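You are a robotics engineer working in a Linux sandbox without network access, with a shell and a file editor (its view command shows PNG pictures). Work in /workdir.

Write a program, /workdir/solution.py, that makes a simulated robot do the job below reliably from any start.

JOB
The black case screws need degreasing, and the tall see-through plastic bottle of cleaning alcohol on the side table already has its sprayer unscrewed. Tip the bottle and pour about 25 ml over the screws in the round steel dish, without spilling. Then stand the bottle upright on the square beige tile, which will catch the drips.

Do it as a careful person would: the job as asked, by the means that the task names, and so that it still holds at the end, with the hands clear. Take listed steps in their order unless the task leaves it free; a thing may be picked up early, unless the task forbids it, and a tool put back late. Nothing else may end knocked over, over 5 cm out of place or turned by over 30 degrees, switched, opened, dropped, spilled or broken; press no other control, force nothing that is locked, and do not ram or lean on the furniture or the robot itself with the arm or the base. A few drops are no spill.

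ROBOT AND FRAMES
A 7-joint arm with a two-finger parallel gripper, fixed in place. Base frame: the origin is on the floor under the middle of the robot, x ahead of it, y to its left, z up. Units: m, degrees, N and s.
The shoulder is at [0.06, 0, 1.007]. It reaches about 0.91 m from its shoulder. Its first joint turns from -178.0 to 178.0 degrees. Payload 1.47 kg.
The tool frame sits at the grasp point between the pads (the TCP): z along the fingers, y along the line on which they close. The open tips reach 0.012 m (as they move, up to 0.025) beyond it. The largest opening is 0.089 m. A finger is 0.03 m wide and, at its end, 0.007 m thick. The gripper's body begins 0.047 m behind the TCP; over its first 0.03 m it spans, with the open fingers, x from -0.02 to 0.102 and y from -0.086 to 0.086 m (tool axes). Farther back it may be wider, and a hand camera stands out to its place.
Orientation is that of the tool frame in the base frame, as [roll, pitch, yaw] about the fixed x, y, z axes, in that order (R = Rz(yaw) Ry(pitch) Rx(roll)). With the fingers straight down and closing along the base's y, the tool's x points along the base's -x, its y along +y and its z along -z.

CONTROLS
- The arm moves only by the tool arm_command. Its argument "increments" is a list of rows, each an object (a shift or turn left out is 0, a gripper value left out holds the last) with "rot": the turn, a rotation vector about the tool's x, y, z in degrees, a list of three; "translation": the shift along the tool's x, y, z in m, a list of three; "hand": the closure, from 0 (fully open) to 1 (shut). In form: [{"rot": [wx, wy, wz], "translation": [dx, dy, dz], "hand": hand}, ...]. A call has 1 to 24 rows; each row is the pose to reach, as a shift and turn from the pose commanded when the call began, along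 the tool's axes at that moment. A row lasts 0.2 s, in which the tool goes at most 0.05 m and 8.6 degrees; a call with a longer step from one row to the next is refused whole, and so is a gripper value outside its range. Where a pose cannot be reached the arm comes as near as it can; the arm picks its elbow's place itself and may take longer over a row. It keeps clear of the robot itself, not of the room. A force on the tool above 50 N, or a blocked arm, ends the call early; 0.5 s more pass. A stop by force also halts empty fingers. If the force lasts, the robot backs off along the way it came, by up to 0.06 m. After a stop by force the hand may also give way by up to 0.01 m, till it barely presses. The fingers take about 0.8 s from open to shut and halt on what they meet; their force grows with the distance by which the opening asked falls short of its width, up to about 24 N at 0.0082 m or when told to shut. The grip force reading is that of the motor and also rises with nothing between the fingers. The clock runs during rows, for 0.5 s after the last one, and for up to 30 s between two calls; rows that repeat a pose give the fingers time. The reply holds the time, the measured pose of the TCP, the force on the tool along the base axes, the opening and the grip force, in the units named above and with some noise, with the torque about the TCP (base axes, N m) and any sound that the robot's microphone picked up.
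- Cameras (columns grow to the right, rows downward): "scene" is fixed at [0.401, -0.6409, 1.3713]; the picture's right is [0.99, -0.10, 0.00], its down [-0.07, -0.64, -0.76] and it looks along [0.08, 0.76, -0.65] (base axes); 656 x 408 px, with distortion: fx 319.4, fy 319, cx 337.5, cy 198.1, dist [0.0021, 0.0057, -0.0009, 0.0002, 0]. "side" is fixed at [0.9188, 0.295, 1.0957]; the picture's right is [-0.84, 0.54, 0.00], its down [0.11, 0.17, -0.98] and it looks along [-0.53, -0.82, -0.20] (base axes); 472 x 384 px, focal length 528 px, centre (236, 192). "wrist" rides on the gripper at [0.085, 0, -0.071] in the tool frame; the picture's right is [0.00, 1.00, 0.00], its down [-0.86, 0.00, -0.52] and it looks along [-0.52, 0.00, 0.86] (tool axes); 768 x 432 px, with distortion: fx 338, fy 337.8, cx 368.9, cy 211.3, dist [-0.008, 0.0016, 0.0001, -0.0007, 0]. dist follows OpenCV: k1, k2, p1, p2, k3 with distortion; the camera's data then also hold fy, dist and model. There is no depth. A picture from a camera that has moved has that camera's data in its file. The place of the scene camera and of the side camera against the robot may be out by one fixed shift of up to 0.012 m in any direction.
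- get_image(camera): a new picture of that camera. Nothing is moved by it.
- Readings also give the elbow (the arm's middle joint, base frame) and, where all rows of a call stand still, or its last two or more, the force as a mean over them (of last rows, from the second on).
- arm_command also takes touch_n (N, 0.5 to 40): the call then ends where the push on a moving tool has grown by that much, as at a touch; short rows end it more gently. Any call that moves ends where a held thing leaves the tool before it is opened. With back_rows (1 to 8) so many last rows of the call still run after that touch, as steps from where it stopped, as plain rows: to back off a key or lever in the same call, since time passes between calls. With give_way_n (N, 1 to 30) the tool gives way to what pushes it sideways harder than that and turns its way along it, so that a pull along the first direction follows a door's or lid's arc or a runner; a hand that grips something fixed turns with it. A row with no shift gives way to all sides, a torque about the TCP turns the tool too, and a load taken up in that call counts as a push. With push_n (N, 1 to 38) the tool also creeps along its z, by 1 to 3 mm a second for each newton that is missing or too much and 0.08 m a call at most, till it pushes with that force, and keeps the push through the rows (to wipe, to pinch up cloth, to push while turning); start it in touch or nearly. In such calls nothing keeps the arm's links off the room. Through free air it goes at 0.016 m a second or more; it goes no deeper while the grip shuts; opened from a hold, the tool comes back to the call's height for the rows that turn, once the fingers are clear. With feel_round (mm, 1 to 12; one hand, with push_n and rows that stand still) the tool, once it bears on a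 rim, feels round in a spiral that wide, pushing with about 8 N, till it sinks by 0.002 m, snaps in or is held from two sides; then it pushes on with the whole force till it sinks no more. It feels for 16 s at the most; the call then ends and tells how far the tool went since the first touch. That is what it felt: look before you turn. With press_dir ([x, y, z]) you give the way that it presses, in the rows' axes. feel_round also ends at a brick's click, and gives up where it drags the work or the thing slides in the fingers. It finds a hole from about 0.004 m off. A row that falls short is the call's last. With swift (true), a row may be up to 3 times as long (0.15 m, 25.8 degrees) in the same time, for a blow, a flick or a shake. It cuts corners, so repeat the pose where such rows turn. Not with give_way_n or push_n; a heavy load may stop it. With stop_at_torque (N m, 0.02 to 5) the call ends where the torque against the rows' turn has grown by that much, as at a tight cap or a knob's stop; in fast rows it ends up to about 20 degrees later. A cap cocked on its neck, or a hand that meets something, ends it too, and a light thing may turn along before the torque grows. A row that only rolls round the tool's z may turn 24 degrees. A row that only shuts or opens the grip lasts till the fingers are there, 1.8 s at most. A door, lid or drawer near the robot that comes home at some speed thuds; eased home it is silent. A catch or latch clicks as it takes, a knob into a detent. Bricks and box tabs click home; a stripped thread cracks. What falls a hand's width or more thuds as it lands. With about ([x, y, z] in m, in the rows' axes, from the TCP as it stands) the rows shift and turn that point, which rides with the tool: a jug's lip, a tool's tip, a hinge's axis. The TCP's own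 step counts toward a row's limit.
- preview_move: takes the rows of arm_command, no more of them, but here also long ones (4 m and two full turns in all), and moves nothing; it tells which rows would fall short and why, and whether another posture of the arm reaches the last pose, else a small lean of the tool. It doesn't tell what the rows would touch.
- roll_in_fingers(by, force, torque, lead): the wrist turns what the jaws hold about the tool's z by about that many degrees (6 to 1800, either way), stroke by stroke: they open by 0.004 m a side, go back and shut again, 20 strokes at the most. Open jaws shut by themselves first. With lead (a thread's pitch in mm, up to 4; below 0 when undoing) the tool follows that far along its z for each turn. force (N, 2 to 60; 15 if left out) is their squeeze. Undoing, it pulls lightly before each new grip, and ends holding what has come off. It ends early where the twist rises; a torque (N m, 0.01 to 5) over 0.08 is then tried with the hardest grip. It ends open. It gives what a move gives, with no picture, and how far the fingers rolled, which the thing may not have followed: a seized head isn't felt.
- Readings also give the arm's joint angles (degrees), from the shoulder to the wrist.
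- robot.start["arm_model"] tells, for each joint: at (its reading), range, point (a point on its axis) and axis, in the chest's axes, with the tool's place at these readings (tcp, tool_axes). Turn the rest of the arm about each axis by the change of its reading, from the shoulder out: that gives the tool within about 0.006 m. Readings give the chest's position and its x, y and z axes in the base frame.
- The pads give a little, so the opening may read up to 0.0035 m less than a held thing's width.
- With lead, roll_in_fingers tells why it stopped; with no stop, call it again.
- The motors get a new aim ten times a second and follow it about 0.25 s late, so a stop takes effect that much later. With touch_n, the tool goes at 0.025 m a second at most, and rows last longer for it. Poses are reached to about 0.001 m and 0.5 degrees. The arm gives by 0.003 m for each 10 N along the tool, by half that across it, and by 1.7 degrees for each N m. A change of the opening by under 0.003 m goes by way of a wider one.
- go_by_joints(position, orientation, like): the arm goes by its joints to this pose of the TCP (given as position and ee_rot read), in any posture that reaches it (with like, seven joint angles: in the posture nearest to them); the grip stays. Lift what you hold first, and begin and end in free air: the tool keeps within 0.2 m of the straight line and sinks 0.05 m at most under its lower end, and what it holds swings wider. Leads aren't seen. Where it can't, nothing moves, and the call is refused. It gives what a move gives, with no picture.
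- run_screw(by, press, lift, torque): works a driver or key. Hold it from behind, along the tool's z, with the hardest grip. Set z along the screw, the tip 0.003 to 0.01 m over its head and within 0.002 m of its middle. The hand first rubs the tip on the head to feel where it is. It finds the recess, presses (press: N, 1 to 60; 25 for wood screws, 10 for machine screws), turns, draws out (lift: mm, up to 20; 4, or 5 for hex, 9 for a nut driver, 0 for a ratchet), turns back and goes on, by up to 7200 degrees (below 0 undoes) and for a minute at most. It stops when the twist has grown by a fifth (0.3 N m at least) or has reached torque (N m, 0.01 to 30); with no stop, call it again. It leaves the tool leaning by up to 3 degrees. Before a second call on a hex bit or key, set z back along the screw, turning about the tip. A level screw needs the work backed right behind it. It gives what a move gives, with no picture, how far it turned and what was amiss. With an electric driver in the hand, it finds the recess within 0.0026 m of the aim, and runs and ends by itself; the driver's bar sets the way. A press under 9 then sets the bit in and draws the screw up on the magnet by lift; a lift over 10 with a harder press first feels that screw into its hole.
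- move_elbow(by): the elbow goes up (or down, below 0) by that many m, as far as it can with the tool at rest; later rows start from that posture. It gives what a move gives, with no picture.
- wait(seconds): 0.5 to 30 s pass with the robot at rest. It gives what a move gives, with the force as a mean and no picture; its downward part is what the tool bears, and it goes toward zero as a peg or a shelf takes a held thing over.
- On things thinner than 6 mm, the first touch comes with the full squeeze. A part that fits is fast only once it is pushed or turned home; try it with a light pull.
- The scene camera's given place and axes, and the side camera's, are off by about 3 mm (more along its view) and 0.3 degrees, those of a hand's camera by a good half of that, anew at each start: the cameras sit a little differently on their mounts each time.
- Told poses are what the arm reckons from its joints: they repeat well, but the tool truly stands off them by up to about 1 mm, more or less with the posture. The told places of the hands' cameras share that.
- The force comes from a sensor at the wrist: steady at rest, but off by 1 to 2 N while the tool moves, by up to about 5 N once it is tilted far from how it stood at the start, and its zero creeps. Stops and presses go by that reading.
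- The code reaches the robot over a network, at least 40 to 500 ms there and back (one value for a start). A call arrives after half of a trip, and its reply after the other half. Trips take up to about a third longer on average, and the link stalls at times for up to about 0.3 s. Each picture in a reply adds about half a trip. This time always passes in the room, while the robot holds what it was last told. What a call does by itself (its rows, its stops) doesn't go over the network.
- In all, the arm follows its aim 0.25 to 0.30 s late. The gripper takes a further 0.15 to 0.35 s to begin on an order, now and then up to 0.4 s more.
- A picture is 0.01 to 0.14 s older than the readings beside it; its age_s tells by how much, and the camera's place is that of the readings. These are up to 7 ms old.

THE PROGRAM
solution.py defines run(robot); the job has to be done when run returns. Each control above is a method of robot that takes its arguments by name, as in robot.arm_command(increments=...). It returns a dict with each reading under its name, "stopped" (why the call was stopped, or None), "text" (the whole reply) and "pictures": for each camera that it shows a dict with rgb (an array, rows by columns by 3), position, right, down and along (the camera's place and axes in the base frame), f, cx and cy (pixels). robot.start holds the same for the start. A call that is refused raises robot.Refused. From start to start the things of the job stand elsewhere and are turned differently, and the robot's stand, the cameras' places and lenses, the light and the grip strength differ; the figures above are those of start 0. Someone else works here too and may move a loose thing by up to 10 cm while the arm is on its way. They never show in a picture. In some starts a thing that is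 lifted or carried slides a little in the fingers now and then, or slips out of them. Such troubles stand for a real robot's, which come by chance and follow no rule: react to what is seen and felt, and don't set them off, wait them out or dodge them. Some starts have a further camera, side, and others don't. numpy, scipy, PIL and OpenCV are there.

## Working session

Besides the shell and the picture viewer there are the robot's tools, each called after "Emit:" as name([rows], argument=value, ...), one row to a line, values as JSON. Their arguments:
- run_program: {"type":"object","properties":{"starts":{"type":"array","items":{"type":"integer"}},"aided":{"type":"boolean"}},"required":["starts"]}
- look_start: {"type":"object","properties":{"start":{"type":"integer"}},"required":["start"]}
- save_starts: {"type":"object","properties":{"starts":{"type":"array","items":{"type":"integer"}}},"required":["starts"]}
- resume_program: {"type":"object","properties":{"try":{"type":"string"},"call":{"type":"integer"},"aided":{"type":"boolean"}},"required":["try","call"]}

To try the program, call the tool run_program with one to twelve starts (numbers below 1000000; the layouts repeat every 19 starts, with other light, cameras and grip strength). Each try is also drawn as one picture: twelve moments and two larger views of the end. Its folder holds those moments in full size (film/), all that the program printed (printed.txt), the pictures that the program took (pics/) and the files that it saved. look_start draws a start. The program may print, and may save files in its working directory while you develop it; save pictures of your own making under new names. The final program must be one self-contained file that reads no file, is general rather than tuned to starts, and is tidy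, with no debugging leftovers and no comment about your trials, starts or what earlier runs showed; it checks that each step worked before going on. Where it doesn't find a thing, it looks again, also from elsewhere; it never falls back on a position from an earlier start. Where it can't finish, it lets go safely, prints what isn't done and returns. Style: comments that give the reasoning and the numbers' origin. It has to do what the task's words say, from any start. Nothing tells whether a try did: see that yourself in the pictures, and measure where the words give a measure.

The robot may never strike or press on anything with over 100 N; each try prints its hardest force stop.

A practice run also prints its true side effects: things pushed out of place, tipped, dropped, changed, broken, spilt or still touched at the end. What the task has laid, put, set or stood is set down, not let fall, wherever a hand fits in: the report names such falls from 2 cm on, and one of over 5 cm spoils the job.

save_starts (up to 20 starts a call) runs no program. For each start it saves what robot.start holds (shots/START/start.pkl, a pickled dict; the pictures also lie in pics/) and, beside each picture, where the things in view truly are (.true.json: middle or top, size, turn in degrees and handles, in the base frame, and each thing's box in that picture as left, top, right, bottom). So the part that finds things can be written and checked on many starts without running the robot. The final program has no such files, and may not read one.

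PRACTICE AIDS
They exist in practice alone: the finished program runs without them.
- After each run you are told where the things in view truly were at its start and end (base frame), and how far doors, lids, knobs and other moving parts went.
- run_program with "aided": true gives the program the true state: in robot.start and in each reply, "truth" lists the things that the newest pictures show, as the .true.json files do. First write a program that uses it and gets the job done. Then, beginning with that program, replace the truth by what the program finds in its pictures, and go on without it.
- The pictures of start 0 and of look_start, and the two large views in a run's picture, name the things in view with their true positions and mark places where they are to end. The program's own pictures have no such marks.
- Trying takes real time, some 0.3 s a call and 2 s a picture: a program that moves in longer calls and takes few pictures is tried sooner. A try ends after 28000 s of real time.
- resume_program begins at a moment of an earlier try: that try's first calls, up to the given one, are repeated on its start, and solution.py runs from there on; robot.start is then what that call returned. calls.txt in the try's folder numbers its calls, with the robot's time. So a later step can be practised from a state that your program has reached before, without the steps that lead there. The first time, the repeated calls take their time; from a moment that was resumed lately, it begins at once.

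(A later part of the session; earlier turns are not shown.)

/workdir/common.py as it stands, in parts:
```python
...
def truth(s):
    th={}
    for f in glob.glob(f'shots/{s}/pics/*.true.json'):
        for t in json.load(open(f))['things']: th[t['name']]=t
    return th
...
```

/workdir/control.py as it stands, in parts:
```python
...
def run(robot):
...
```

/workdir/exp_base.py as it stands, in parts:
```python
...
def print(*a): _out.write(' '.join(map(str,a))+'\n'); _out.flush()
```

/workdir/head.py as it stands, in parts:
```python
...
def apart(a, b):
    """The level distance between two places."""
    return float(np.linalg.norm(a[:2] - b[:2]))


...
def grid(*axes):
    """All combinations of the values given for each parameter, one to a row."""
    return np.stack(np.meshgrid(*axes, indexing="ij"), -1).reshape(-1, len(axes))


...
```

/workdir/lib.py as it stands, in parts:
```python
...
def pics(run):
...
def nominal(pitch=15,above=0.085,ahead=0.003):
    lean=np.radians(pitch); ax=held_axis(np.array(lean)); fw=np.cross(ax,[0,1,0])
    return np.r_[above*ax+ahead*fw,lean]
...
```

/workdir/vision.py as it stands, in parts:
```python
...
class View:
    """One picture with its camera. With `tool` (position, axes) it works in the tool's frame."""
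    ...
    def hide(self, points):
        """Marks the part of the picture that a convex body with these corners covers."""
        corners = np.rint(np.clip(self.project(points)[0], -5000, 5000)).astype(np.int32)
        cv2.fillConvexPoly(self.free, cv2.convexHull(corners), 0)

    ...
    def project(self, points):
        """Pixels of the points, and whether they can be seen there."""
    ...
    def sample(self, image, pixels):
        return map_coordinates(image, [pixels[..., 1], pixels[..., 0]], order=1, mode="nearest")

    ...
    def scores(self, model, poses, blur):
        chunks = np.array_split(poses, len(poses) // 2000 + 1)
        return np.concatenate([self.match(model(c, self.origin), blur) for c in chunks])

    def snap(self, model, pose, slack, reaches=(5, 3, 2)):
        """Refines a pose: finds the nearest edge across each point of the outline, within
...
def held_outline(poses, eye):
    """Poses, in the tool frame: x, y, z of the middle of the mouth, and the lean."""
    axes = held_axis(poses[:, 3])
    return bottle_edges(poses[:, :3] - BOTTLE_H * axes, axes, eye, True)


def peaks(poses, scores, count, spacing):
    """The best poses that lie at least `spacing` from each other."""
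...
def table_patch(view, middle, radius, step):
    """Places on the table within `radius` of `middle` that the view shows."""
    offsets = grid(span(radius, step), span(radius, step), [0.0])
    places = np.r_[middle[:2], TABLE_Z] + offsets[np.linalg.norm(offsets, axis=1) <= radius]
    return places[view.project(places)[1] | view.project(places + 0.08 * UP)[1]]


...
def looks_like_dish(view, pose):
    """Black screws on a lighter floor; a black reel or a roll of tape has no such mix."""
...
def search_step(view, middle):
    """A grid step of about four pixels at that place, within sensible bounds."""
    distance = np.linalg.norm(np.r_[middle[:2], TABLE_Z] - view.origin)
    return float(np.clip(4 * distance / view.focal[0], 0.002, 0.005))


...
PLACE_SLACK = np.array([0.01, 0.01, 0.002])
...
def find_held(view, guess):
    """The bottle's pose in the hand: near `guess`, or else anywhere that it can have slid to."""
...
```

```bash
cd /workdir && cat dev.py build.sh lib.py brief.py common.py
```

```text
# ---- development harness
import pickle, time, traceback
np.set_printoptions(precision=4,suppress=True,linewidth=200)
_out=open('notes.txt','w'); _LOG=[]
def note(*a): _out.write(' '.join(map(str,a))+'\n'); _out.flush()
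class _Spy:
    def __init__(s,r): s.r=r; s.start=r.start; s.Refused=r.Refused; s.n=0
    def __getattr__(s,name):
        f=getattr(s.r,name)
        def g(**kw):
            r=f(**kw); s.n+=1
            who='>'.join(x.name for x in traceback.extract_stack()[:-1] if x.name in Job.__dict__ and x.name!='do')
            _LOG.append((who,{k:v for k,v in r.items() if k!='pictures'},s.n))
            if 'position' in r: note(s.n,who,len(kw.get('increments',[])),'t',r['t'],r['position'],'F',r['wrist_force'],'w',r['gripper_width'],np.round(r['joint angles']).astype(int),(r['stopped'] or '')[:70])
            else:
                T={t['name']:t for t in r.get('truth',[])}
                note(s.n,who,'PIC',[(n[:6],T[n]['centre'],T[n]['tilt']) for n in('spray bottle','screw dish','ceramic tile') if n in T])
            return r
        return g
def _wrap(f,name,fmt):
    def g(*a,**k):
        t0=time.process_time(); r=f(*a,**k); note('   ##',name,fmt(r),'%.1fs'%(time.process_time()-t0)); return r
    return g
for _n in FINDERS: FINDERS[_n]=(_wrap(FINDERS[_n][0],_n,lambda r:(r[0],round(r[1],2))),)+FINDERS[_n][1:]
find_held=_wrap(find_held,'held',lambda r:((r[0]*[1e3,1e3,1e3,57.3]).round(1),(seat(r[0])*1e3).round(1),round(r[1],2)))
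read_level=_wrap(read_level,'level',lambda r:r and round(r,1))
_run=run
_tilt=Job.tilt
def _t(self,*a):
    r=_tilt(self,*a)
    if r>80: note('   ## tilt %.2f'%r)
    return r
Job.tilt=_t
def run(robot):
    try: _run(_Spy(robot))
    finally: pickle.dump(_LOG,open('log.pkl','wb'))
#!/bin/sh
cd /workdir
if [ "$1" = dev ]; then cat head.py vision.py control.py dev.py > solution.py; else cat head.py vision.py control.py > solution.py; fi
python3 -m py_compile solution.py
import sys,time,os,json,re
from common import *
exec(open('head.py').read()+open('vision.py').read())
np.set_printoptions(precision=1,suppress=True,linewidth=200)
def pics(run):
    "yields who, picture, tool, truth, last reading"
    L=pickle.load(open(f'runs/{run}/log.pkl','rb')); last=None; K={}
    files=sorted(f for f in glob.glob(f'runs/{run}/pics/*_wrist.png') if '000_' not in f); k=0
    for who,r,n in L:
        for t in r.get('truth',[]): K[t['name']]=t
        if 'position' in r: last=r; continue
        p=json.load(open(files[k][:-3]+'json')); p['rgb']=cv2.imread(files[k])[...,::-1]; p['file']=files[k]; k+=1
        for key in('position','right','down','along','dist'): p[key]=np.array(p[key])
        yield who,p,(np.array(last['position']),Rotation.from_euler('xyz',last['ee_rot'],degrees=True).as_matrix()),dict(K),last
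def nominal(pitch=15,above=0.085,ahead=0.003):
    lean=np.radians(pitch); ax=held_axis(np.array(lean)); fw=np.cross(ax,[0,1,0])
    return np.r_[above*ax+ahead*fw,lean]
def clearance(run):
    s=int(run.split('start')[1])%19; f=toroom(s); best=(9,)
    for who,r,n in pickle.load(open(f'runs/{run}/log.pkl','rb')):
        if 'elbow' in r and n>2:
            x,y=f(r['elbow']); d=np.hypot(max(x+.29,0),max(y-.49,.26-y,0))
            best=min(best,(round(d,3),round(r['elbow'][2],2),n,who.split('>')[-1]))
    return best
import sys,re,glob,numpy as np,pickle
for d in sorted(glob.glob(f'/workdir/runs/{sys.argv[1]}*')):
    L=open(d+'/notes.txt').read().splitlines(); out=[]; who=''; lasth=None; J=[]
    for l in L:
        if not l.startswith('   ##'):
            who=l.split()[1].split('>')[-2:] ; 
            if 'stopped' in l and 'put_down' not in l: out.append('STOP '+l[:40])
            m=re.search(r' w \d\S+ \[(.*?)\]',l)
            if m and 'find_things' not in l: J.append([int(x) for x in m.group(1).split()])
            if 'close_fingers 2' in l: out.append('GRIP'); lasth=None
            continue
        w=l.split()
        if w[1]=='held':
            v=[float(x) for x in re.findall(r'-?\d+\.\d*',l)]
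            if lasth is None or np.hypot(v[0]-lasth[0],v[2]-lasth[2])>2.5 or v[6]<.4: out.append(f'h({v[4]:.0f},{v[5]:.0f},{v[3]:.1f}°,{v[6]:.2f})'); lasth=v
        elif w[1]=='tilt':
            if out and out[-1].startswith('T'): out.pop()
            out.append('T'+w[2])
        elif w[1]=='level': out.append('L'+w[2])
        else: out.append(w[1][0]+re.findall(r'(\d\.\d+)\) \d',l)[-1][1:] if 'None' not in l else w[1][0]+'-')
    J=np.array(J)
    print(d.split('/')[-1],' '.join(out),'| j3',J[:,2].min(),J[:,2].max(),'j4',J[:,3].max(),'j5',J[:,4].min(),J[:,4].max(),'j6',J[:,5].min())
import pickle,json,glob,numpy as np,cv2
def start(s): return pickle.load(open(f'shots/{s}/start.pkl','rb'))
def truth(s):
    th={}
    for f in glob.glob(f'shots/{s}/pics/*.true.json'):
        for t in json.load(open(f))['things']: th[t['name']]=t
    return th
def ray(p,u,v):
    K=np.array([[p['f'],0,p['cx']],[0,p.get('fy',p['f']),p['cy']],[0,0,1.]])
    x,y=cv2.undistortPoints(np.array([[[u,v]]],float),K,np.array(p.get('dist',np.zeros(5)),float))[0,0]
    return x*np.array(p['right'])+y*np.array(p['down'])+np.array(p['along'])
def onz(p,u,v,z):
    d=ray(p,u,v); o=np.array(p['position']); return o+d*(z-o[2])/d[2]
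def toroom(s):
    t=truth(s); b=np.array(t['spray bottle']['centre'][:2]); a=np.radians(90-t['spray bottle']['yaw'])
    R=np.array([[np.cos(a),-np.sin(a)],[np.sin(a),np.cos(a)]])
    return lambda p: R@(np.array(p[:2])-b)
def proj(p,X):
    X=np.asarray(X,float)-p['position']; z=X@p['along']; x=X@p['right']/z; y=X@p['down']/z
    k1,k2,p1,p2,k3=p.get('dist',np.zeros(5)); r=x*x+y*y; g=1+r*(k1+r*(k2+r*k3))
    return np.stack([p['cx']+p['f']*(x*g+2*p1*x*y+p2*(r+2*x*x)),p['cy']+p.get('fy',p['f'])*(y*g+p1*(r+2*y*y)+2*p2*x*y)],-1)
def circ(c,r,z,n=60):
    a=np.linspace(0,2*np.pi,n,endpoint=False); return np.c_[c[0]+r*np.cos(a),c[1]+r*np.sin(a),np.full(n,z)]
def zoom(p,box,s,curves,gain=None):
    l,t,r,b=box; im=p['rgb'][t:b,l:r].astype(np.float32)
    if gain: im=np.clip((im-np.median(im))*gain+140,0,255)
    im=cv2.resize(im.astype(np.uint8),None,fx=s,fy=s,interpolation=cv2.INTER_CUBIC)
    for X,col in curves:
        for u,v in proj(p,X): cv2.circle(im,(int(round((u-l+.5)*s-.5)),int(round((v-t+.5)*s-.5))),1,col,-1)
    return im
def show(ims,out='/tmp/m.png'):
    h=max(i.shape[0] for i in ims); cv2.imwrite(out,np.hstack([np.pad(i,((0,h-i.shape[0]),(0,0),(0,0))) for i in ims])[...,::-1])
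def looks(run):
    L=pickle.load(open(f'runs/{run}/log.pkl','rb')); return [(tag,r) for tag,r in L if r.get('pictures')]
```

```bash
cd /workdir && ls runs && nproc && cat > t_dish.py <<'EOF'
from lib import *
from multiprocessing import Pool
exec(open('control.py').read().split('class Job')[0])
def mkview(p,tool,last,held=None):
    view=View(p); position,axes=tool; half=last['gripper_width']/2
    finger = np.vstack([grid([-0.016, 0.016], [half, half + 0.008], [0.015]),grid([-0.02, 0.02], [half, half + 0.02], [-0.047])])
    for side in (-1, 1): view.hide(position + (finger * [1, side, 1]) @ axes.T)
    if 0.05<last['gripper_width']<0.075:
        held=find_held(View(p,tool),nominal())[0]
        view.hide(position + held_outline(held[None], axes.T @ (view.origin - position))[0][0] @ axes.T)
    return view
def job(run):
    s=int(run.split('start')[1]); out=[]
    D=np.array(truth(s%19)['screw dish']['centre'])
    for i,(who,p,tool,K,last) in enumerate(pics(run)):
        w=who.split('>')
        if not any(x in w for x in('find_things','aim_at_dish','survey','search_for_dish')): continue
        if 'screw dish' in K: D=np.array(K['screw dish']['centre'])
        view=mkview(p,tool,last)
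        places=table_patch(view,D,0.45,search_step(view,D))
        for c in peaks(places, view.scores(dish_outline, places, 2.0), 8, 0.02):
            pose,fit=view.snap(dish_outline,c,PLACE_SLACK)
            if fit<0.28: continue
            # top-down rectified crop
            g=grid(np.linspace(-.06,.06,81),np.linspace(-.06,.06,81),[0.006])+pose
            px,seen=view.project(g); crop=np.stack([view.sample(p['rgb'][...,k].astype(float),px) for k in range(3)],-1).reshape(81,81,3)
            out.append(dict(run=run,i=i,who=w,pose=pose,fit=fit,err=apart(pose,D),crop=crop.astype(np.uint8),file=p['file'],ok=looks_like_dish(view,pose),dist=np.linalg.norm(pose-view.origin)))
    return out
if __name__=='__main__':
    runs=[d.split('/')[-1] for d in sorted(glob.glob('runs/00[678]*'))]
    with Pool(os.cpu_count()) as P: R=sum(P.map(job,runs),[])
    pickle.dump(R,open('/tmp/dish.pkl','wb'))
    for r in R:
        if r['err']<0.012 or r['fit']>0.36: print(r['run'],r['i'],r['who'][-2:],'err %.3f fit %.2f z %.4f d %.2f'%(r['err'],r['fit'],r['pose'][2],r['dist']),r['ok'])
EOF
time python3 t_dish.py
```

```text
002_start0
003_start0
004_start10
004_start4
004_start7
005_start1
005_start11
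005_start12
005_start13
005_start2
005_start3
005_start5
005_start6
005_start8
005_start9
006_start3
006_start6
007_start1
007_start4
007_start6
007_start7
008_start14
008_start15
008_start16
008_start17
008_start18
008_start19
008_start20
008_start21
008_start22
008_start23
2
006_start3 0 ['find_things', 'view'] err 0.006 fit 0.65 z 0.7786 d 0.59 True
006_start3 0 ['find_things', 'view'] err 0.248 fit 0.43 z 0.7803 d 0.77 True
006_start3 0 ['find_things', 'view'] err 0.010 fit 0.41 z 0.7702 d 0.59 True
006_start3 1 ['survey', 'view'] err 0.003 fit 0.80 z 0.7803 d 0.45 True
006_start3 1 ['survey', 'view'] err 0.296 fit 0.60 z 0.7494 d 0.62 True
006_start3 1 ['survey', 'view'] err 0.267 fit 0.42 z 0.7291 d 0.62 True
006_start3 8 ['aim_at_dish', 'watch_grip'] err 0.001 fit 0.55 z 0.7794 d 0.17 True
006_start3 8 ['aim_at_dish', 'watch_grip'] err 0.454 fit 0.41 z 0.7787 d 0.52 True
006_start3 8 ['aim_at_dish', 'watch_grip'] err 0.417 fit 0.37 z 0.7835 d 0.48 True
006_start6 0 ['find_things', 'view'] err 0.003 fit 0.58 z 0.7793 d 0.61 True
006_start6 0 ['find_things', 'view'] err 0.149 fit 0.45 z 0.7797 d 0.65 True
006_start6 0 ['find_things', 'view'] err 0.181 fit 0.44 z 0.7806 d 0.74 False
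006_start6 0 ['find_things', 'view'] err 0.014 fit 0.40 z 0.7804 d 0.60 True
006_start6 0 ['find_things', 'view'] err 0.220 fit 0.40 z 0.7795 d 0.77 False
006_start6 0 ['find_things', 'view'] err 0.455 fit 0.36 z 0.7720 d 0.94 False
006_start6 1 ['survey', 'view'] err 0.002 fit 0.70 z 0.7802 d 0.47 True
006_start6 1 ['survey', 'view'] err 0.228 fit 0.56 z 0.7466 d 0.61 True
006_start6 1 ['survey', 'view'] err 0.494 fit 0.43 z 0.7413 d 0.82 False
006_start6 1 ['survey', 'view'] err 0.199 fit 0.37 z 0.7294 d 0.60 True
006_start6 8 ['aim_at_dish', 'watch_grip'] err 0.002 fit 0.54 z 0.7798 d 0.17 True
006_start6 8 ['aim_at_dish', 'watch_grip'] err 0.326 fit 0.43 z 0.7983 d 0.38 False
006_start6 8 ['aim_at_dish', 'watch_grip'] err 0.431 fit 0.45 z 0.7777 d 0.49 True
006_start6 8 ['aim_at_dish', 'watch_grip'] err 0.413 fit 0.41 z 0.7795 d 0.48 True
006_start6 8 ['aim_at_dish', 'watch_grip'] err 0.341 fit 0.41 z 0.7800 d 0.41 True
006_start6 8 ['aim_at_dish', 'watch_grip'] err 0.229 fit 0.38 z 0.7787 d 0.31 True
006_start6 8 ['aim_at_dish', 'watch_grip'] err 0.424 fit 0.41 z 0.7806 d 0.49 True
007_start1 0 ['find_things', 'view'] err 0.008 fit 0.62 z 0.7858 d 0.56 True
007_start1 0 ['find_things', 'view'] err 0.330 fit 0.55 z 0.7428 d 0.84 False
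007_start1 0 ['find_things', 'view'] err 0.150 fit 0.41 z 0.7798 d 0.64 False
007_start1 0 ['find_things', 'view'] err 0.006 fit 0.45 z 0.7476 d 0.60 True
007_start1 0 ['find_things', 'view'] err 0.241 fit 0.42 z 0.7811 d 0.74 False
007_start1 1 ['survey', 'view'] err 0.004 fit 0.79 z 0.7824 d 0.46 True
007_start1 1 ['survey', 'view'] err 0.294 fit 0.57 z 0.7486 d 0.65 True
007_start1 1 ['survey', 'view'] err 0.148 fit 0.39 z 0.7919 d 0.48 False
007_start1 1 ['survey', 'view'] err 0.257 fit 0.38 z 0.7385 d 0.63 True
007_start1 16 ['aim_at_dish', 'watch_grip'] err 0.001 fit 0.52 z 0.7808 d 0.18 True
007_start1 22 ['aim_at_dish', 'watch_grip'] err 0.001 fit 0.51 z 0.7817 d 0.18 True
007_start1 22 ['aim_at_dish', 'watch_grip'] err 0.436 fit 0.40 z 0.7724 d 0.51 True
007_start1 22 ['aim_at_dish', 'watch_grip'] err 0.416 fit 0.38 z 0.7802 d 0.49 True
007_start1 25 ['aim_at_dish', 'watch_grip'] err 0.001 fit 0.47 z 0.7809 d 0.17 True
007_start4 2 ['find_things', 'view'] err 0.008 fit 0.60 z 0.7714 d 0.70 True
007_start4 2 ['find_things', 'view'] err 0.114 fit 0.45 z 0.7798 d 0.74 True
007_start4 2 ['find_things', 'view'] err 0.005 fit 0.42 z 0.7629 d 0.69 True
007_start4 3 ['survey', 'view'] err 0.004 fit 0.77 z 0.7728 d 0.49 True
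007_start4 3 ['survey', 'view'] err 0.129 fit 0.48 z 0.7806 d 0.51 False
007_start4 3 ['survey', 'view'] err 0.304 fit 0.62 z 0.7422 d 0.69 True
007_start4 3 ['survey', 'view'] err 0.023 fit 0.37 z 0.7797 d 0.47 True
007_start4 3 ['survey', 'view'] err 0.467 fit 0.37 z 0.7798 d 0.80 False
007_start4 10 ['aim_at_dish', 'watch_grip'] err 0.004 fit 0.70 z 0.7828 d 0.18 True
007_start4 10 ['aim_at_dish', 'watch_grip'] err 0.405 fit 0.42 z 0.7812 d 0.47 True
007_start4 10 ['aim_at_dish', 'watch_grip'] err 0.445 fit 0.40 z 0.7667 d 0.52 True
007_start4 10 ['aim_at_dish', 'watch_grip'] err 0.338 fit 0.36 z 0.7801 d 0.41 False
007_start4 16 ['aim_at_dish', 'watch_grip'] err 0.005 fit 0.66 z 0.7701 d 0.19 True
007_start4 16 ['aim_at_dish', 'watch_grip'] err 0.413 fit 0.52 z 0.7794 d 0.48 True
007_start4 16 ['aim_at_dish', 'watch_grip'] err 0.434 fit 0.44 z 0.7802 d 0.49 False
007_start4 16 ['aim_at_dish', 'watch_grip'] err 0.278 fit 0.38 z 0.7774 d 0.36 True
007_start4 16 ['aim_at_dish', 'watch_grip'] err 0.355 fit 0.39 z 0.8041 d 0.41 False
007_start4 16 ['aim_at_dish', 'watch_grip'] err 0.365 fit 0.39 z 0.7880 d 0.43 True
007_start4 18 ['aim_at_dish', 'watch_grip'] err 0.004 fit 0.57 z 0.7745 d 0.18 True
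007_start4 18 ['aim_at_dish', 'watch_grip'] err 0.386 fit 0.56 z 0.7964 d 0.44 False
007_start4 18 ['aim_at_dish', 'watch_grip'] err 0.462 fit 0.43 z 0.7632 d 0.53 True
007_start4 18 ['aim_at_dish', 'watch_grip'] err 0.309 fit 0.40 z 0.7638 d 0.39 True
007_start4 18 ['aim_at_dish', 'watch_grip'] err 0.386 fit 0.39 z 0.7808 d 0.45 True
007_start4 18 ['aim_at_dish', 'watch_grip'] err 0.350 fit 0.38 z 0.7799 d 0.42 False
007_start4 18 ['aim_at_dish', 'watch_grip'] err 0.436 fit 0.41 z 0.7809 d 0.49 False
007_start4 28 ['aim_at_dish', 'watch_grip'] err 0.003 fit 0.60 z 0.7735 d 0.19 True
007_start4 28 ['aim_at_dish', 'watch_grip'] err 0.276 fit 0.39 z 0.7778 d 0.36 True
007_start4 28 ['aim_at_dish', 'watch_grip'] err 0.406 fit 0.40 z 0.7819 d 0.48 True
007_start4 30 ['aim_at_dish', 'watch_grip'] err 0.003 fit 0.60 z 0.7833 d 0.18 True
007_start4 30 ['aim_at_dish', 'watch_grip'] err 0.409 fit 0.50 z 0.7805 d 0.48 True
007_start4 30 ['aim_at_dish', 'watch_grip'] err 0.276 fit 0.42 z 0.7799 d 0.36 True
007_start4 30 ['aim_at_dish', 'watch_grip'] err 0.294 fit 0.39 z 0.7790 d 0.37 True
007_start4 30 ['aim_at_dish', 'watch_grip'] err 0.385 fit 0.38 z 0.7651 d 0.46 False
007_start6 0 ['find_things', 'view'] err 0.003 fit 0.59 z 0.7793 d 0.61 True
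007_start6 0 ['find_things', 'view'] err 0.013 fit 0.42 z 0.7796 d 0.60 True
007_start6 0 ['find_things', 'view'] err 0.148 fit 0.43 z 0.7802 d 0.65 True
007_start6 0 ['find_things', 'view'] err 0.181 fit 0.46 z 0.7809 d 0.74 False
007_start6 0 ['find_things', 'view'] err 0.428 fit 0.37 z 0.7798 d 0.91 True
007_start6 0 ['find_things', 'view'] err 0.232 fit 0.44 z 0.7713 d 0.79 False
007_start6 0 ['find_things', 'view'] err 0.107 fit 0.40 z 0.7856 d 0.67 False
007_start6 1 ['survey', 'view'] err 0.001 fit 0.75 z 0.7808 d 0.46 True
007_start6 1 ['survey', 'view'] err 0.228 fit 0.56 z 0.7467 d 0.61 True
007_start6 1 ['survey', 'view'] err 0.404 fit 0.37 z 0.7792 d 0.72 True
007_start6 1 ['survey', 'view'] err 0.165 fit 0.36 z 0.7795 d 0.54 False
007_start6 16 ['aim_at_dish', 'watch_grip'] err 0.000 fit 0.53 z 0.7767 d 0.18 True
007_start7 0 ['find_things', 'view'] err 0.001 fit 0.68 z 0.7794 d 0.61 True
007_start7 0 ['find_things', 'view'] err 0.429 fit 0.46 z 0.7755 d 0.90 True
007_start7 0 ['find_things', 'view'] err 0.016 fit 0.46 z 0.7799 d 0.59 True
007_start7 0 ['find_things', 'view'] err 0.415 fit 0.41 z 0.7800 d 0.88 True
007_start7 1 ['survey', 'view'] err 0.001 fit 0.80 z 0.7808 d 0.45 True
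007_start7 1 ['survey', 'view'] err 0.220 fit 0.55 z 0.7603 d 0.57 True
007_start7 1 ['survey', 'view'] err 0.161 fit 0.38 z 0.8078 d 0.50 False
007_start7 1 ['survey', 'view'] err 0.444 fit 0.45 z 0.7634 d 0.74 True
007_start7 1 ['survey', 'view'] err 0.176 fit 0.38 z 0.7798 d 0.43 False
007_start7 1 ['survey', 'view'] err 0.011 fit 0.39 z 0.7427 d 0.49 True
007_start7 1 ['survey', 'view'] err 0.424 fit 0.42 z 0.7553 d 0.73 False
007_start7 8 ['aim_at_dish', 'watch_grip'] err 0.001 fit 0.62 z 0.7769 d 0.18 True
007_start7 8 ['aim_at_dish', 'watch_grip'] err 0.413 fit 0.36 z 0.7803 d 0.48 True
007_start7 8 ['aim_at_dish', 'watch_grip'] err 0.426 fit 0.37 z 0.7798 d 0.50 True
008_start14 0 ['find_things', 'view'] err 0.004 fit 0.59 z 0.7800 d 0.62 True
008_start14 0 ['find_things', 'view'] err 0.169 fit 0.42 z 0.7799 d 0.67 True
008_start14 0 ['find_things', 'view'] err 0.001 fit 0.42 z 0.7642 d 0.63 True
008_start14 0 ['find_things', 'view'] err 0.439 fit 0.40 z 0.7798 d 0.95 True
008_start14 0 ['find_things', 'view'] err 0.189 fit 0.39 z 0.8142 d 0.74 False
008_start14 0 ['find_things', 'view'] err 0.193 fit 0.45 z 0.7913 d 0.76 False
008_start14 1 ['survey', 'view'] err 0.002 fit 0.78 z 0.7797 d 0.47 True
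008_start14 1 ['survey', 'view'] err 0.251 fit 0.58 z 0.7504 d 0.62 True
008_start14 1 ['survey', 'view'] err 0.013 fit 0.43 z 0.7572 d 0.49 True
008_start14 1 ['survey', 'view'] err 0.440 fit 0.44 z 0.7792 d 0.76 True
008_start14 1 ['survey', 'view'] err 0.226 fit 0.42 z 0.7267 d 0.62 True
008_start14 1 ['survey', 'view'] err 0.445 fit 0.39 z 0.7565 d 0.77 False
008_start14 1 ['survey', 'view'] err 0.426 fit 0.38 z 0.7803 d 0.61 True
008_start14 8 ['steady_at', 'watch_grip'] err 0.003 fit 0.52 z 0.7786 d 0.18 True
008_start14 8 ['steady_at', 'watch_grip'] err 0.417 fit 0.37 z 0.7807 d 0.48 True
008_start14 8 ['steady_at', 'watch_grip'] err 0.415 fit 0.41 z 0.7800 d 0.48 False
008_start14 8 ['steady_at', 'watch_grip'] err 0.398 fit 0.37 z 0.7826 d 0.46 False
008_start14 8 ['steady_at', 'watch_grip'] err 0.413 fit 0.38 z 0.7831 d 0.48 True
008_start15 0 ['find_things', 'view'] err 0.004 fit 0.68 z 0.7827 d 0.57 True
008_start15 0 ['find_things', 'view'] err 0.236 fit 0.48 z 0.7844 d 0.71 False
008_start15 0 ['find_things', 'view'] err 0.111 fit 0.39 z 0.7804 d 0.64 True
008_start15 0 ['find_things', 'view'] err 0.134 fit 0.40 z 0.7930 d 0.65 False
008_start15 0 ['find_things', 'view'] err 0.191 fit 0.40 z 0.7804 d 0.62 False
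008_start15 1 ['survey', 'view'] err 0.289 fit 0.57 z 0.7530 d 0.65 True
008_start15 1 ['survey', 'view'] err 0.211 fit 0.42 z 0.7795 d 0.43 False
008_start15 1 ['survey', 'view'] err 0.235 fit 0.44 z 0.7593 d 0.61 False
008_start15 1 ['survey', 'view'] err 0.235 fit 0.39 z 0.7852 d 0.59 False
008_start15 1 ['survey', 'view'] err 0.194 fit 0.36 z 0.7801 d 0.43 False
008_start15 9 ['search_for_dish', 'view'] err 0.388 fit 0.40 z 0.7752 d 0.31 False
008_start15 10 ['search_for_dish', 'view'] err 0.226 fit 0.58 z 0.7748 d 0.30 True
008_start15 12 ['search_for_dish', 'view'] err 0.232 fit 0.62 z 0.7750 d 0.28 True
008_start15 13 ['steady_at', 'watch_grip'] err 0.233 fit 0.45 z 0.7899 d 0.17 True
008_start16 0 ['find_things', 'view'] err 0.003 fit 0.53 z 0.7802 d 0.59 True
008_start16 0 ['find_things', 'view'] err 0.260 fit 0.42 z 0.7804 d 0.77 True
008_start16 0 ['find_things', 'view'] err 0.007 fit 0.44 z 0.7567 d 0.61 True
008_start16 1 ['survey', 'view'] err 0.004 fit 0.79 z 0.7776 d 0.45 True
008_start16 1 ['survey', 'view'] err 0.313 fit 0.54 z 0.7424 d 0.63 True
008_start16 1 ['survey', 'view'] err 0.249 fit 0.39 z 0.7917 d 0.56 False
008_start16 1 ['survey', 'view'] err 0.400 fit 0.36 z 0.7797 d 0.59 True
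008_start16 8 ['steady_at', 'watch_grip'] err 0.000 fit 0.46 z 0.7844 d 0.18 True
008_start16 8 ['steady_at', 'watch_grip'] err 0.453 fit 0.41 z 0.7797 d 0.52 False
008_start16 8 ['steady_at', 'watch_grip'] err 0.449 fit 0.37 z 0.7809 d 0.52 True
008_start16 8 ['steady_at', 'watch_grip'] err 0.375 fit 0.38 z 0.8021 d 0.44 True
008_start16 8 ['steady_at', 'watch_grip'] err 0.361 fit 0.36 z 0.8061 d 0.42 True
008_start17 0 ['find_things', 'view'] err 0.007 fit 0.60 z 0.7799 d 0.61 True
008_start17 0 ['find_things', 'view'] err 0.162 fit 0.47 z 0.7798 d 0.69 False
008_start17 0 ['find_things', 'view'] err 0.005 fit 0.42 z 0.7616 d 0.63 True
008_start17 0 ['find_things', 'view'] err 0.359 fit 0.44 z 0.7473 d 0.91 False
008_start17 0 ['find_things', 'view'] err 0.264 fit 0.39 z 0.7800 d 0.81 False
008_start17 0 ['find_things', 'view'] err 0.427 fit 0.39 z 0.7402 d 0.59 False
008_start17 1 ['survey', 'view'] err 0.004 fit 0.79 z 0.7802 d 0.47 True
008_start17 1 ['survey', 'view'] err 0.317 fit 0.55 z 0.7500 d 0.67 False
008_start17 1 ['survey', 'view'] err 0.164 fit 0.37 z 0.7873 d 0.50 False
008_start17 1 ['survey', 'view'] err 0.020 fit 0.38 z 0.7798 d 0.46 True
008_start17 1 ['survey', 'view'] err 0.243 fit 0.41 z 0.7790 d 0.59 True
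008_start17 1 ['survey', 'view'] err 0.183 fit 0.37 z 0.7805 d 0.56 False
008_start17 1 ['survey', 'view'] err 0.435 fit 0.36 z 0.7804 d 0.64 True
008_start17 8 ['steady_at', 'watch_grip'] err 0.002 fit 0.57 z 0.7768 d 0.18 True
008_start17 8 ['steady_at', 'watch_grip'] err 0.448 fit 0.38 z 0.7800 d 0.51 True
008_start17 8 ['steady_at', 'watch_grip'] err 0.408 fit 0.37 z 0.7792 d 0.47 True
008_start17 8 ['steady_at', 'watch_grip'] err 0.388 fit 0.42 z 0.8044 d 0.44 True
008_start17 14 ['steady_at', 'watch_grip'] err 0.000 fit 0.58 z 0.7767 d 0.18 True
008_start17 14 ['steady_at', 'watch_grip'] err 0.405 fit 0.43 z 0.7791 d 0.47 False
008_start17 14 ['steady_at', 'watch_grip'] err 0.410 fit 0.37 z 0.7793 d 0.48 True
008_start17 14 ['steady_at', 'watch_grip'] err 0.388 fit 0.39 z 0.8030 d 0.45 True
008_start17 14 ['steady_at', 'watch_grip'] err 0.426 fit 0.38 z 0.7936 d 0.48 True
008_start18 0 ['find_things', 'view'] err 0.002 fit 0.68 z 0.7718 d 0.64 True
008_start18 0 ['find_things', 'view'] err 0.002 fit 0.44 z 0.7495 d 0.66 True
008_start18 0 ['find_things', 'view'] err 0.186 fit 0.41 z 0.7799 d 0.76 True
008_start18 0 ['find_things', 'view'] err 0.443 fit 0.42 z 0.7796 d 0.91 True
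008_start18 0 ['find_things', 'view'] err 0.156 fit 0.38 z 0.7796 d 0.74 False
008_start18 0 ['find_things', 'view'] err 0.415 fit 0.40 z 0.7789 d 0.88 True
008_start18 0 ['find_things', 'view'] err 0.095 fit 0.44 z 0.7802 d 0.70 False
008_start18 1 ['survey', 'view'] err 0.189 fit 0.44 z 0.7544 d 0.63 False
008_start18 1 ['survey', 'view'] err 0.448 fit 0.44 z 0.7793 d 0.77 True
008_start18 1 ['survey', 'view'] err 0.274 fit 0.38 z 0.7798 d 0.43 False
008_start18 1 ['survey', 'view'] err 0.258 fit 0.59 z 0.7352 d 0.69 True
008_start18 1 ['survey', 'view'] err 0.007 fit 0.44 z 0.7798 d 0.50 False
008_start18 1 ['survey', 'view'] err 0.095 fit 0.39 z 0.7851 d 0.53 False
008_start18 10 ['search_for_dish', 'view'] err 0.188 fit 0.55 z 0.7718 d 0.31 True
008_start18 12 ['search_for_dish', 'view'] err 0.192 fit 0.61 z 0.7706 d 0.29 True
008_start18 12 ['search_for_dish', 'view'] err 0.351 fit 0.36 z 0.7835 d 0.34 False
008_start18 13 ['steady_at', 'watch_grip'] err 0.194 fit 0.46 z 0.7867 d 0.18 True
008_start19 0 ['find_things', 'view'] err 0.002 fit 0.59 z 0.7811 d 0.61 True
008_start19 0 ['find_things', 'view'] err 0.156 fit 0.49 z 0.7803 d 0.64 False
008_start19 0 ['find_things', 'view'] err 0.272 fit 0.62 z 0.7437 d 0.84 False
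008_start19 0 ['find_things', 'view'] err 0.009 fit 0.44 z 0.7703 d 0.61 True
008_start19 0 ['find_things', 'view'] err 0.425 fit 0.39 z 0.7794 d 0.93 True
008_start19 0 ['find_things', 'view'] err 0.117 fit 0.40 z 0.7633 d 0.68 False
008_start19 0 ['find_things', 'view'] err 0.183 fit 0.48 z 0.7804 d 0.74 False
008_start19 1 ['survey', 'view'] err 0.005 fit 0.80 z 0.7871 d 0.46 True
008_start19 1 ['survey', 'view'] err 0.223 fit 0.54 z 0.7554 d 0.60 True
008_start19 1 ['survey', 'view'] err 0.430 fit 0.48 z 0.7796 d 0.75 True
008_start19 1 ['survey', 'view'] err 0.400 fit 0.42 z 0.7794 d 0.72 True
008_start19 1 ['survey', 'view'] err 0.198 fit 0.36 z 0.7319 d 0.60 True
008_start19 1 ['survey', 'view'] err 0.451 fit 0.37 z 0.7825 d 0.63 True
008_start19 8 ['steady_at', 'watch_grip'] err 0.001 fit 0.50 z 0.7814 d 0.17 True
008_start20 0 ['find_things', 'view'] err 0.003 fit 0.51 z 0.7787 d 0.57 True
008_start20 0 ['find_things', 'view'] err 0.150 fit 0.42 z 0.7799 d 0.64 False
008_start20 0 ['find_things', 'view'] err 0.010 fit 0.41 z 0.7735 d 0.57 True
008_start20 0 ['find_things', 'view'] err 0.338 fit 0.53 z 0.7406 d 0.84 False
008_start20 1 ['survey', 'view'] err 0.003 fit 0.73 z 0.7809 d 0.46 True
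008_start20 1 ['survey', 'view'] err 0.295 fit 0.53 z 0.7503 d 0.65 True
008_start20 8 ['steady_at', 'watch_grip'] err 0.002 fit 0.60 z 0.7771 d 0.18 True
008_start20 8 ['steady_at', 'watch_grip'] err 0.407 fit 0.38 z 0.7943 d 0.47 True
008_start20 8 ['steady_at', 'watch_grip'] err 0.452 fit 0.39 z 0.7804 d 0.52 True
008_start21 0 ['find_things', 'view'] err 0.016 fit 0.40 z 0.7822 d 0.58 True
008_start21 0 ['find_things', 'view'] err 0.004 fit 0.57 z 0.7793 d 0.60 True
008_start21 0 ['find_things', 'view'] err 0.149 fit 0.43 z 0.7802 d 0.65 True
008_start21 0 ['find_things', 'view'] err 0.203 fit 0.47 z 0.7806 d 0.74 False
008_start21 1 ['survey', 'view'] err 0.001 fit 0.74 z 0.7824 d 0.46 True
008_start21 1 ['survey', 'view'] err 0.246 fit 0.50 z 0.7499 d 0.61 True
008_start21 1 ['survey', 'view'] err 0.451 fit 0.42 z 0.7797 d 0.74 True
008_start21 8 ['steady_at', 'watch_grip'] err 0.001 fit 0.52 z 0.7802 d 0.18 True
008_start22 0 ['find_things', 'view'] err 0.000 fit 0.65 z 0.7807 d 0.59 True
008_start22 0 ['find_things', 'view'] err 0.254 fit 0.37 z 0.7803 d 0.77 True
008_start22 0 ['find_things', 'view'] err 0.014 fit 0.43 z 0.7788 d 0.58 True
008_start22 0 ['find_things', 'view'] err 0.223 fit 0.40 z 0.7799 d 0.75 False
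008_start22 0 ['find_things', 'view'] err 0.163 fit 0.39 z 0.7723 d 0.68 False
008_start22 1 ['survey', 'view'] err 0.002 fit 0.81 z 0.7802 d 0.45 True
008_start22 1 ['survey', 'view'] err 0.298 fit 0.54 z 0.7530 d 0.62 True
008_start22 1 ['survey', 'view'] err 0.263 fit 0.37 z 0.7410 d 0.61 True
008_start22 1 ['survey', 'view'] err 0.161 fit 0.40 z 0.7795 d 0.43 True
008_start22 1 ['survey', 'view'] err 0.015 fit 0.38 z 0.7606 d 0.47 True
008_start22 8 ['steady_at', 'watch_grip'] err 0.003 fit 0.54 z 0.7799 d 0.18 True
008_start22 8 ['steady_at', 'watch_grip'] err 0.446 fit 0.38 z 0.7802 d 0.51 True
008_start22 8 ['steady_at', 'watch_grip'] err 0.451 fit 0.45 z 0.7801 d 0.52 False
008_start22 8 ['steady_at', 'watch_grip'] err 0.384 fit 0.40 z 0.7782 d 0.45 False
008_start22 8 ['steady_at', 'watch_grip'] err 0.451 fit 0.45 z 0.7816 d 0.52 True
008_start23 2 ['find_things', 'view'] err 0.005 fit 0.58 z 0.7763 d 0.69 True
008_start23 2 ['find_things', 'view'] err 0.117 fit 0.46 z 0.7800 d 0.74 True
008_start23 2 ['find_things', 'view'] err 0.010 fit 0.40 z 0.7706 d 0.69 True
008_start23 2 ['find_things', 'view'] err 0.274 fit 0.39 z 0.7805 d 0.91 False
008_start23 3 ['survey', 'view'] err 0.002 fit 0.63 z 0.7805 d 0.48 True
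008_start23 3 ['survey', 'view'] err 0.121 fit 0.47 z 0.7920 d 0.49 False
008_start23 3 ['survey', 'view'] err 0.303 fit 0.57 z 0.7449 d 0.69 False
008_start23 4 ['survey', 'view'] err 0.124 fit 0.46 z 0.7803 d 0.54 False
008_start23 4 ['survey', 'view'] err 0.314 fit 0.50 z 0.7430 d 0.74 False
008_start23 4 ['survey', 'view'] err 0.013 fit 0.48 z 0.7941 d 0.48 True
008_start23 19 ['steady_at', 'watch_grip'] err 0.000 fit 0.53 z 0.7787 d 0.18 True
008_start23 19 ['steady_at', 'watch_grip'] err 0.468 fit 0.44 z 0.7670 d 0.54 True
008_start23 19 ['steady_at', 'watch_grip'] err 0.354 fit 0.39 z 0.7802 d 0.42 False
008_start23 19 ['steady_at', 'watch_grip'] err 0.388 fit 0.39 z 0.7860 d 0.45 True
008_start23 19 ['steady_at', 'watch_grip'] err 0.287 fit 0.38 z 0.7798 d 0.37 True
008_start23 19 ['steady_at', 'watch_grip'] err 0.421 fit 0.37 z 0.7791 d 0.48 True
008_start23 19 ['steady_at', 'watch_grip'] err 0.449 fit 0.36 z 0.7694 d 0.52 True
008_start23 19 ['steady_at', 'watch_grip'] err 0.374 fit 0.42 z 0.7742 d 0.45 False
008_start23 20 ['steady_at', 'watch_grip'] err 0.003 fit 0.50 z 0.7802 d 0.18 True
008_start23 20 ['steady_at', 'watch_grip'] err 0.431 fit 0.51 z 0.7796 d 0.49 True
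008_start23 20 ['steady_at', 'watch_grip'] err 0.471 fit 0.41 z 0.7656 d 0.53 True
008_start23 20 ['steady_at', 'watch_grip'] err 0.368 fit 0.41 z 0.7894 d 0.43 False
008_start23 20 ['steady_at', 'watch_grip'] err 0.362 fit 0.40 z 0.7776 d 0.43 False
008_start23 20 ['steady_at', 'watch_grip'] err 0.288 fit 0.40 z 0.7798 d 0.36 True
008_start23 20 ['steady_at', 'watch_grip'] err 0.368 fit 0.39 z 0.7933 d 0.43 True
008_start23 26 ['steady_at', 'watch_grip'] err 0.004 fit 0.49 z 0.7830 d 0.17 True
008_start23 26 ['steady_at', 'watch_grip'] err 0.301 fit 0.37 z 0.7705 d 0.38 True
008_start23 26 ['steady_at', 'watch_grip'] err 0.434 fit 0.38 z 0.7782 d 0.50 True
008_start23 26 ['steady_at', 'watch_grip'] err 0.367 fit 0.42 z 0.7767 d 0.44 False
008_start23 26 ['steady_at', 'watch_grip'] err 0.382 fit 0.40 z 0.7866 d 0.45 True
008_start23 26 ['steady_at', 'watch_grip'] err 0.446 fit 0.46 z 0.7807 d 0.50 False
008_start23 26 ['steady_at', 'watch_grip'] err 0.421 fit 0.41 z 0.7800 d 0.48 True
008_start23 26 ['steady_at', 'watch_grip'] err 0.290 fit 0.36 z 0.7799 d 0.37 True
real	0m47.393s
user	1m29.222s
sys	0m1.953s
```

```bash
cd /workdir && cat > t_dish2.py <<'EOF'
import pickle,numpy as np,cv2
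R=pickle.load(open('/tmp/dish.pkl','rb'))
T=[r for r in R if r['err']<0.009 and r['fit']>0.45]; F=sorted([r for r in R if r['err']>0.04 and r['ok']],key=lambda r:-r['fit'])[:32]
def sheet(L,cols=16):
    ims=[cv2.putText(np.ascontiguousarray(cv2.resize(r['crop'],(100,100))),'%.2f %.2f'%(r['fit'],r['dist']),(1,10),0,.35,(255,0,0)) for r in L]
    ims+=[np.zeros((100,100,3),np.uint8)]*(-len(ims)%cols)
    return np.vstack([np.hstack(ims[i:i+cols]) for i in range(0,len(ims),cols)])
T.sort(key=lambda r:r['dist'])
cv2.imwrite('/tmp/m.png',np.vstack([sheet(T),sheet(F)])[...,::-1])
EOF
python3 t_dish2.py
```

```text
(no output)
```

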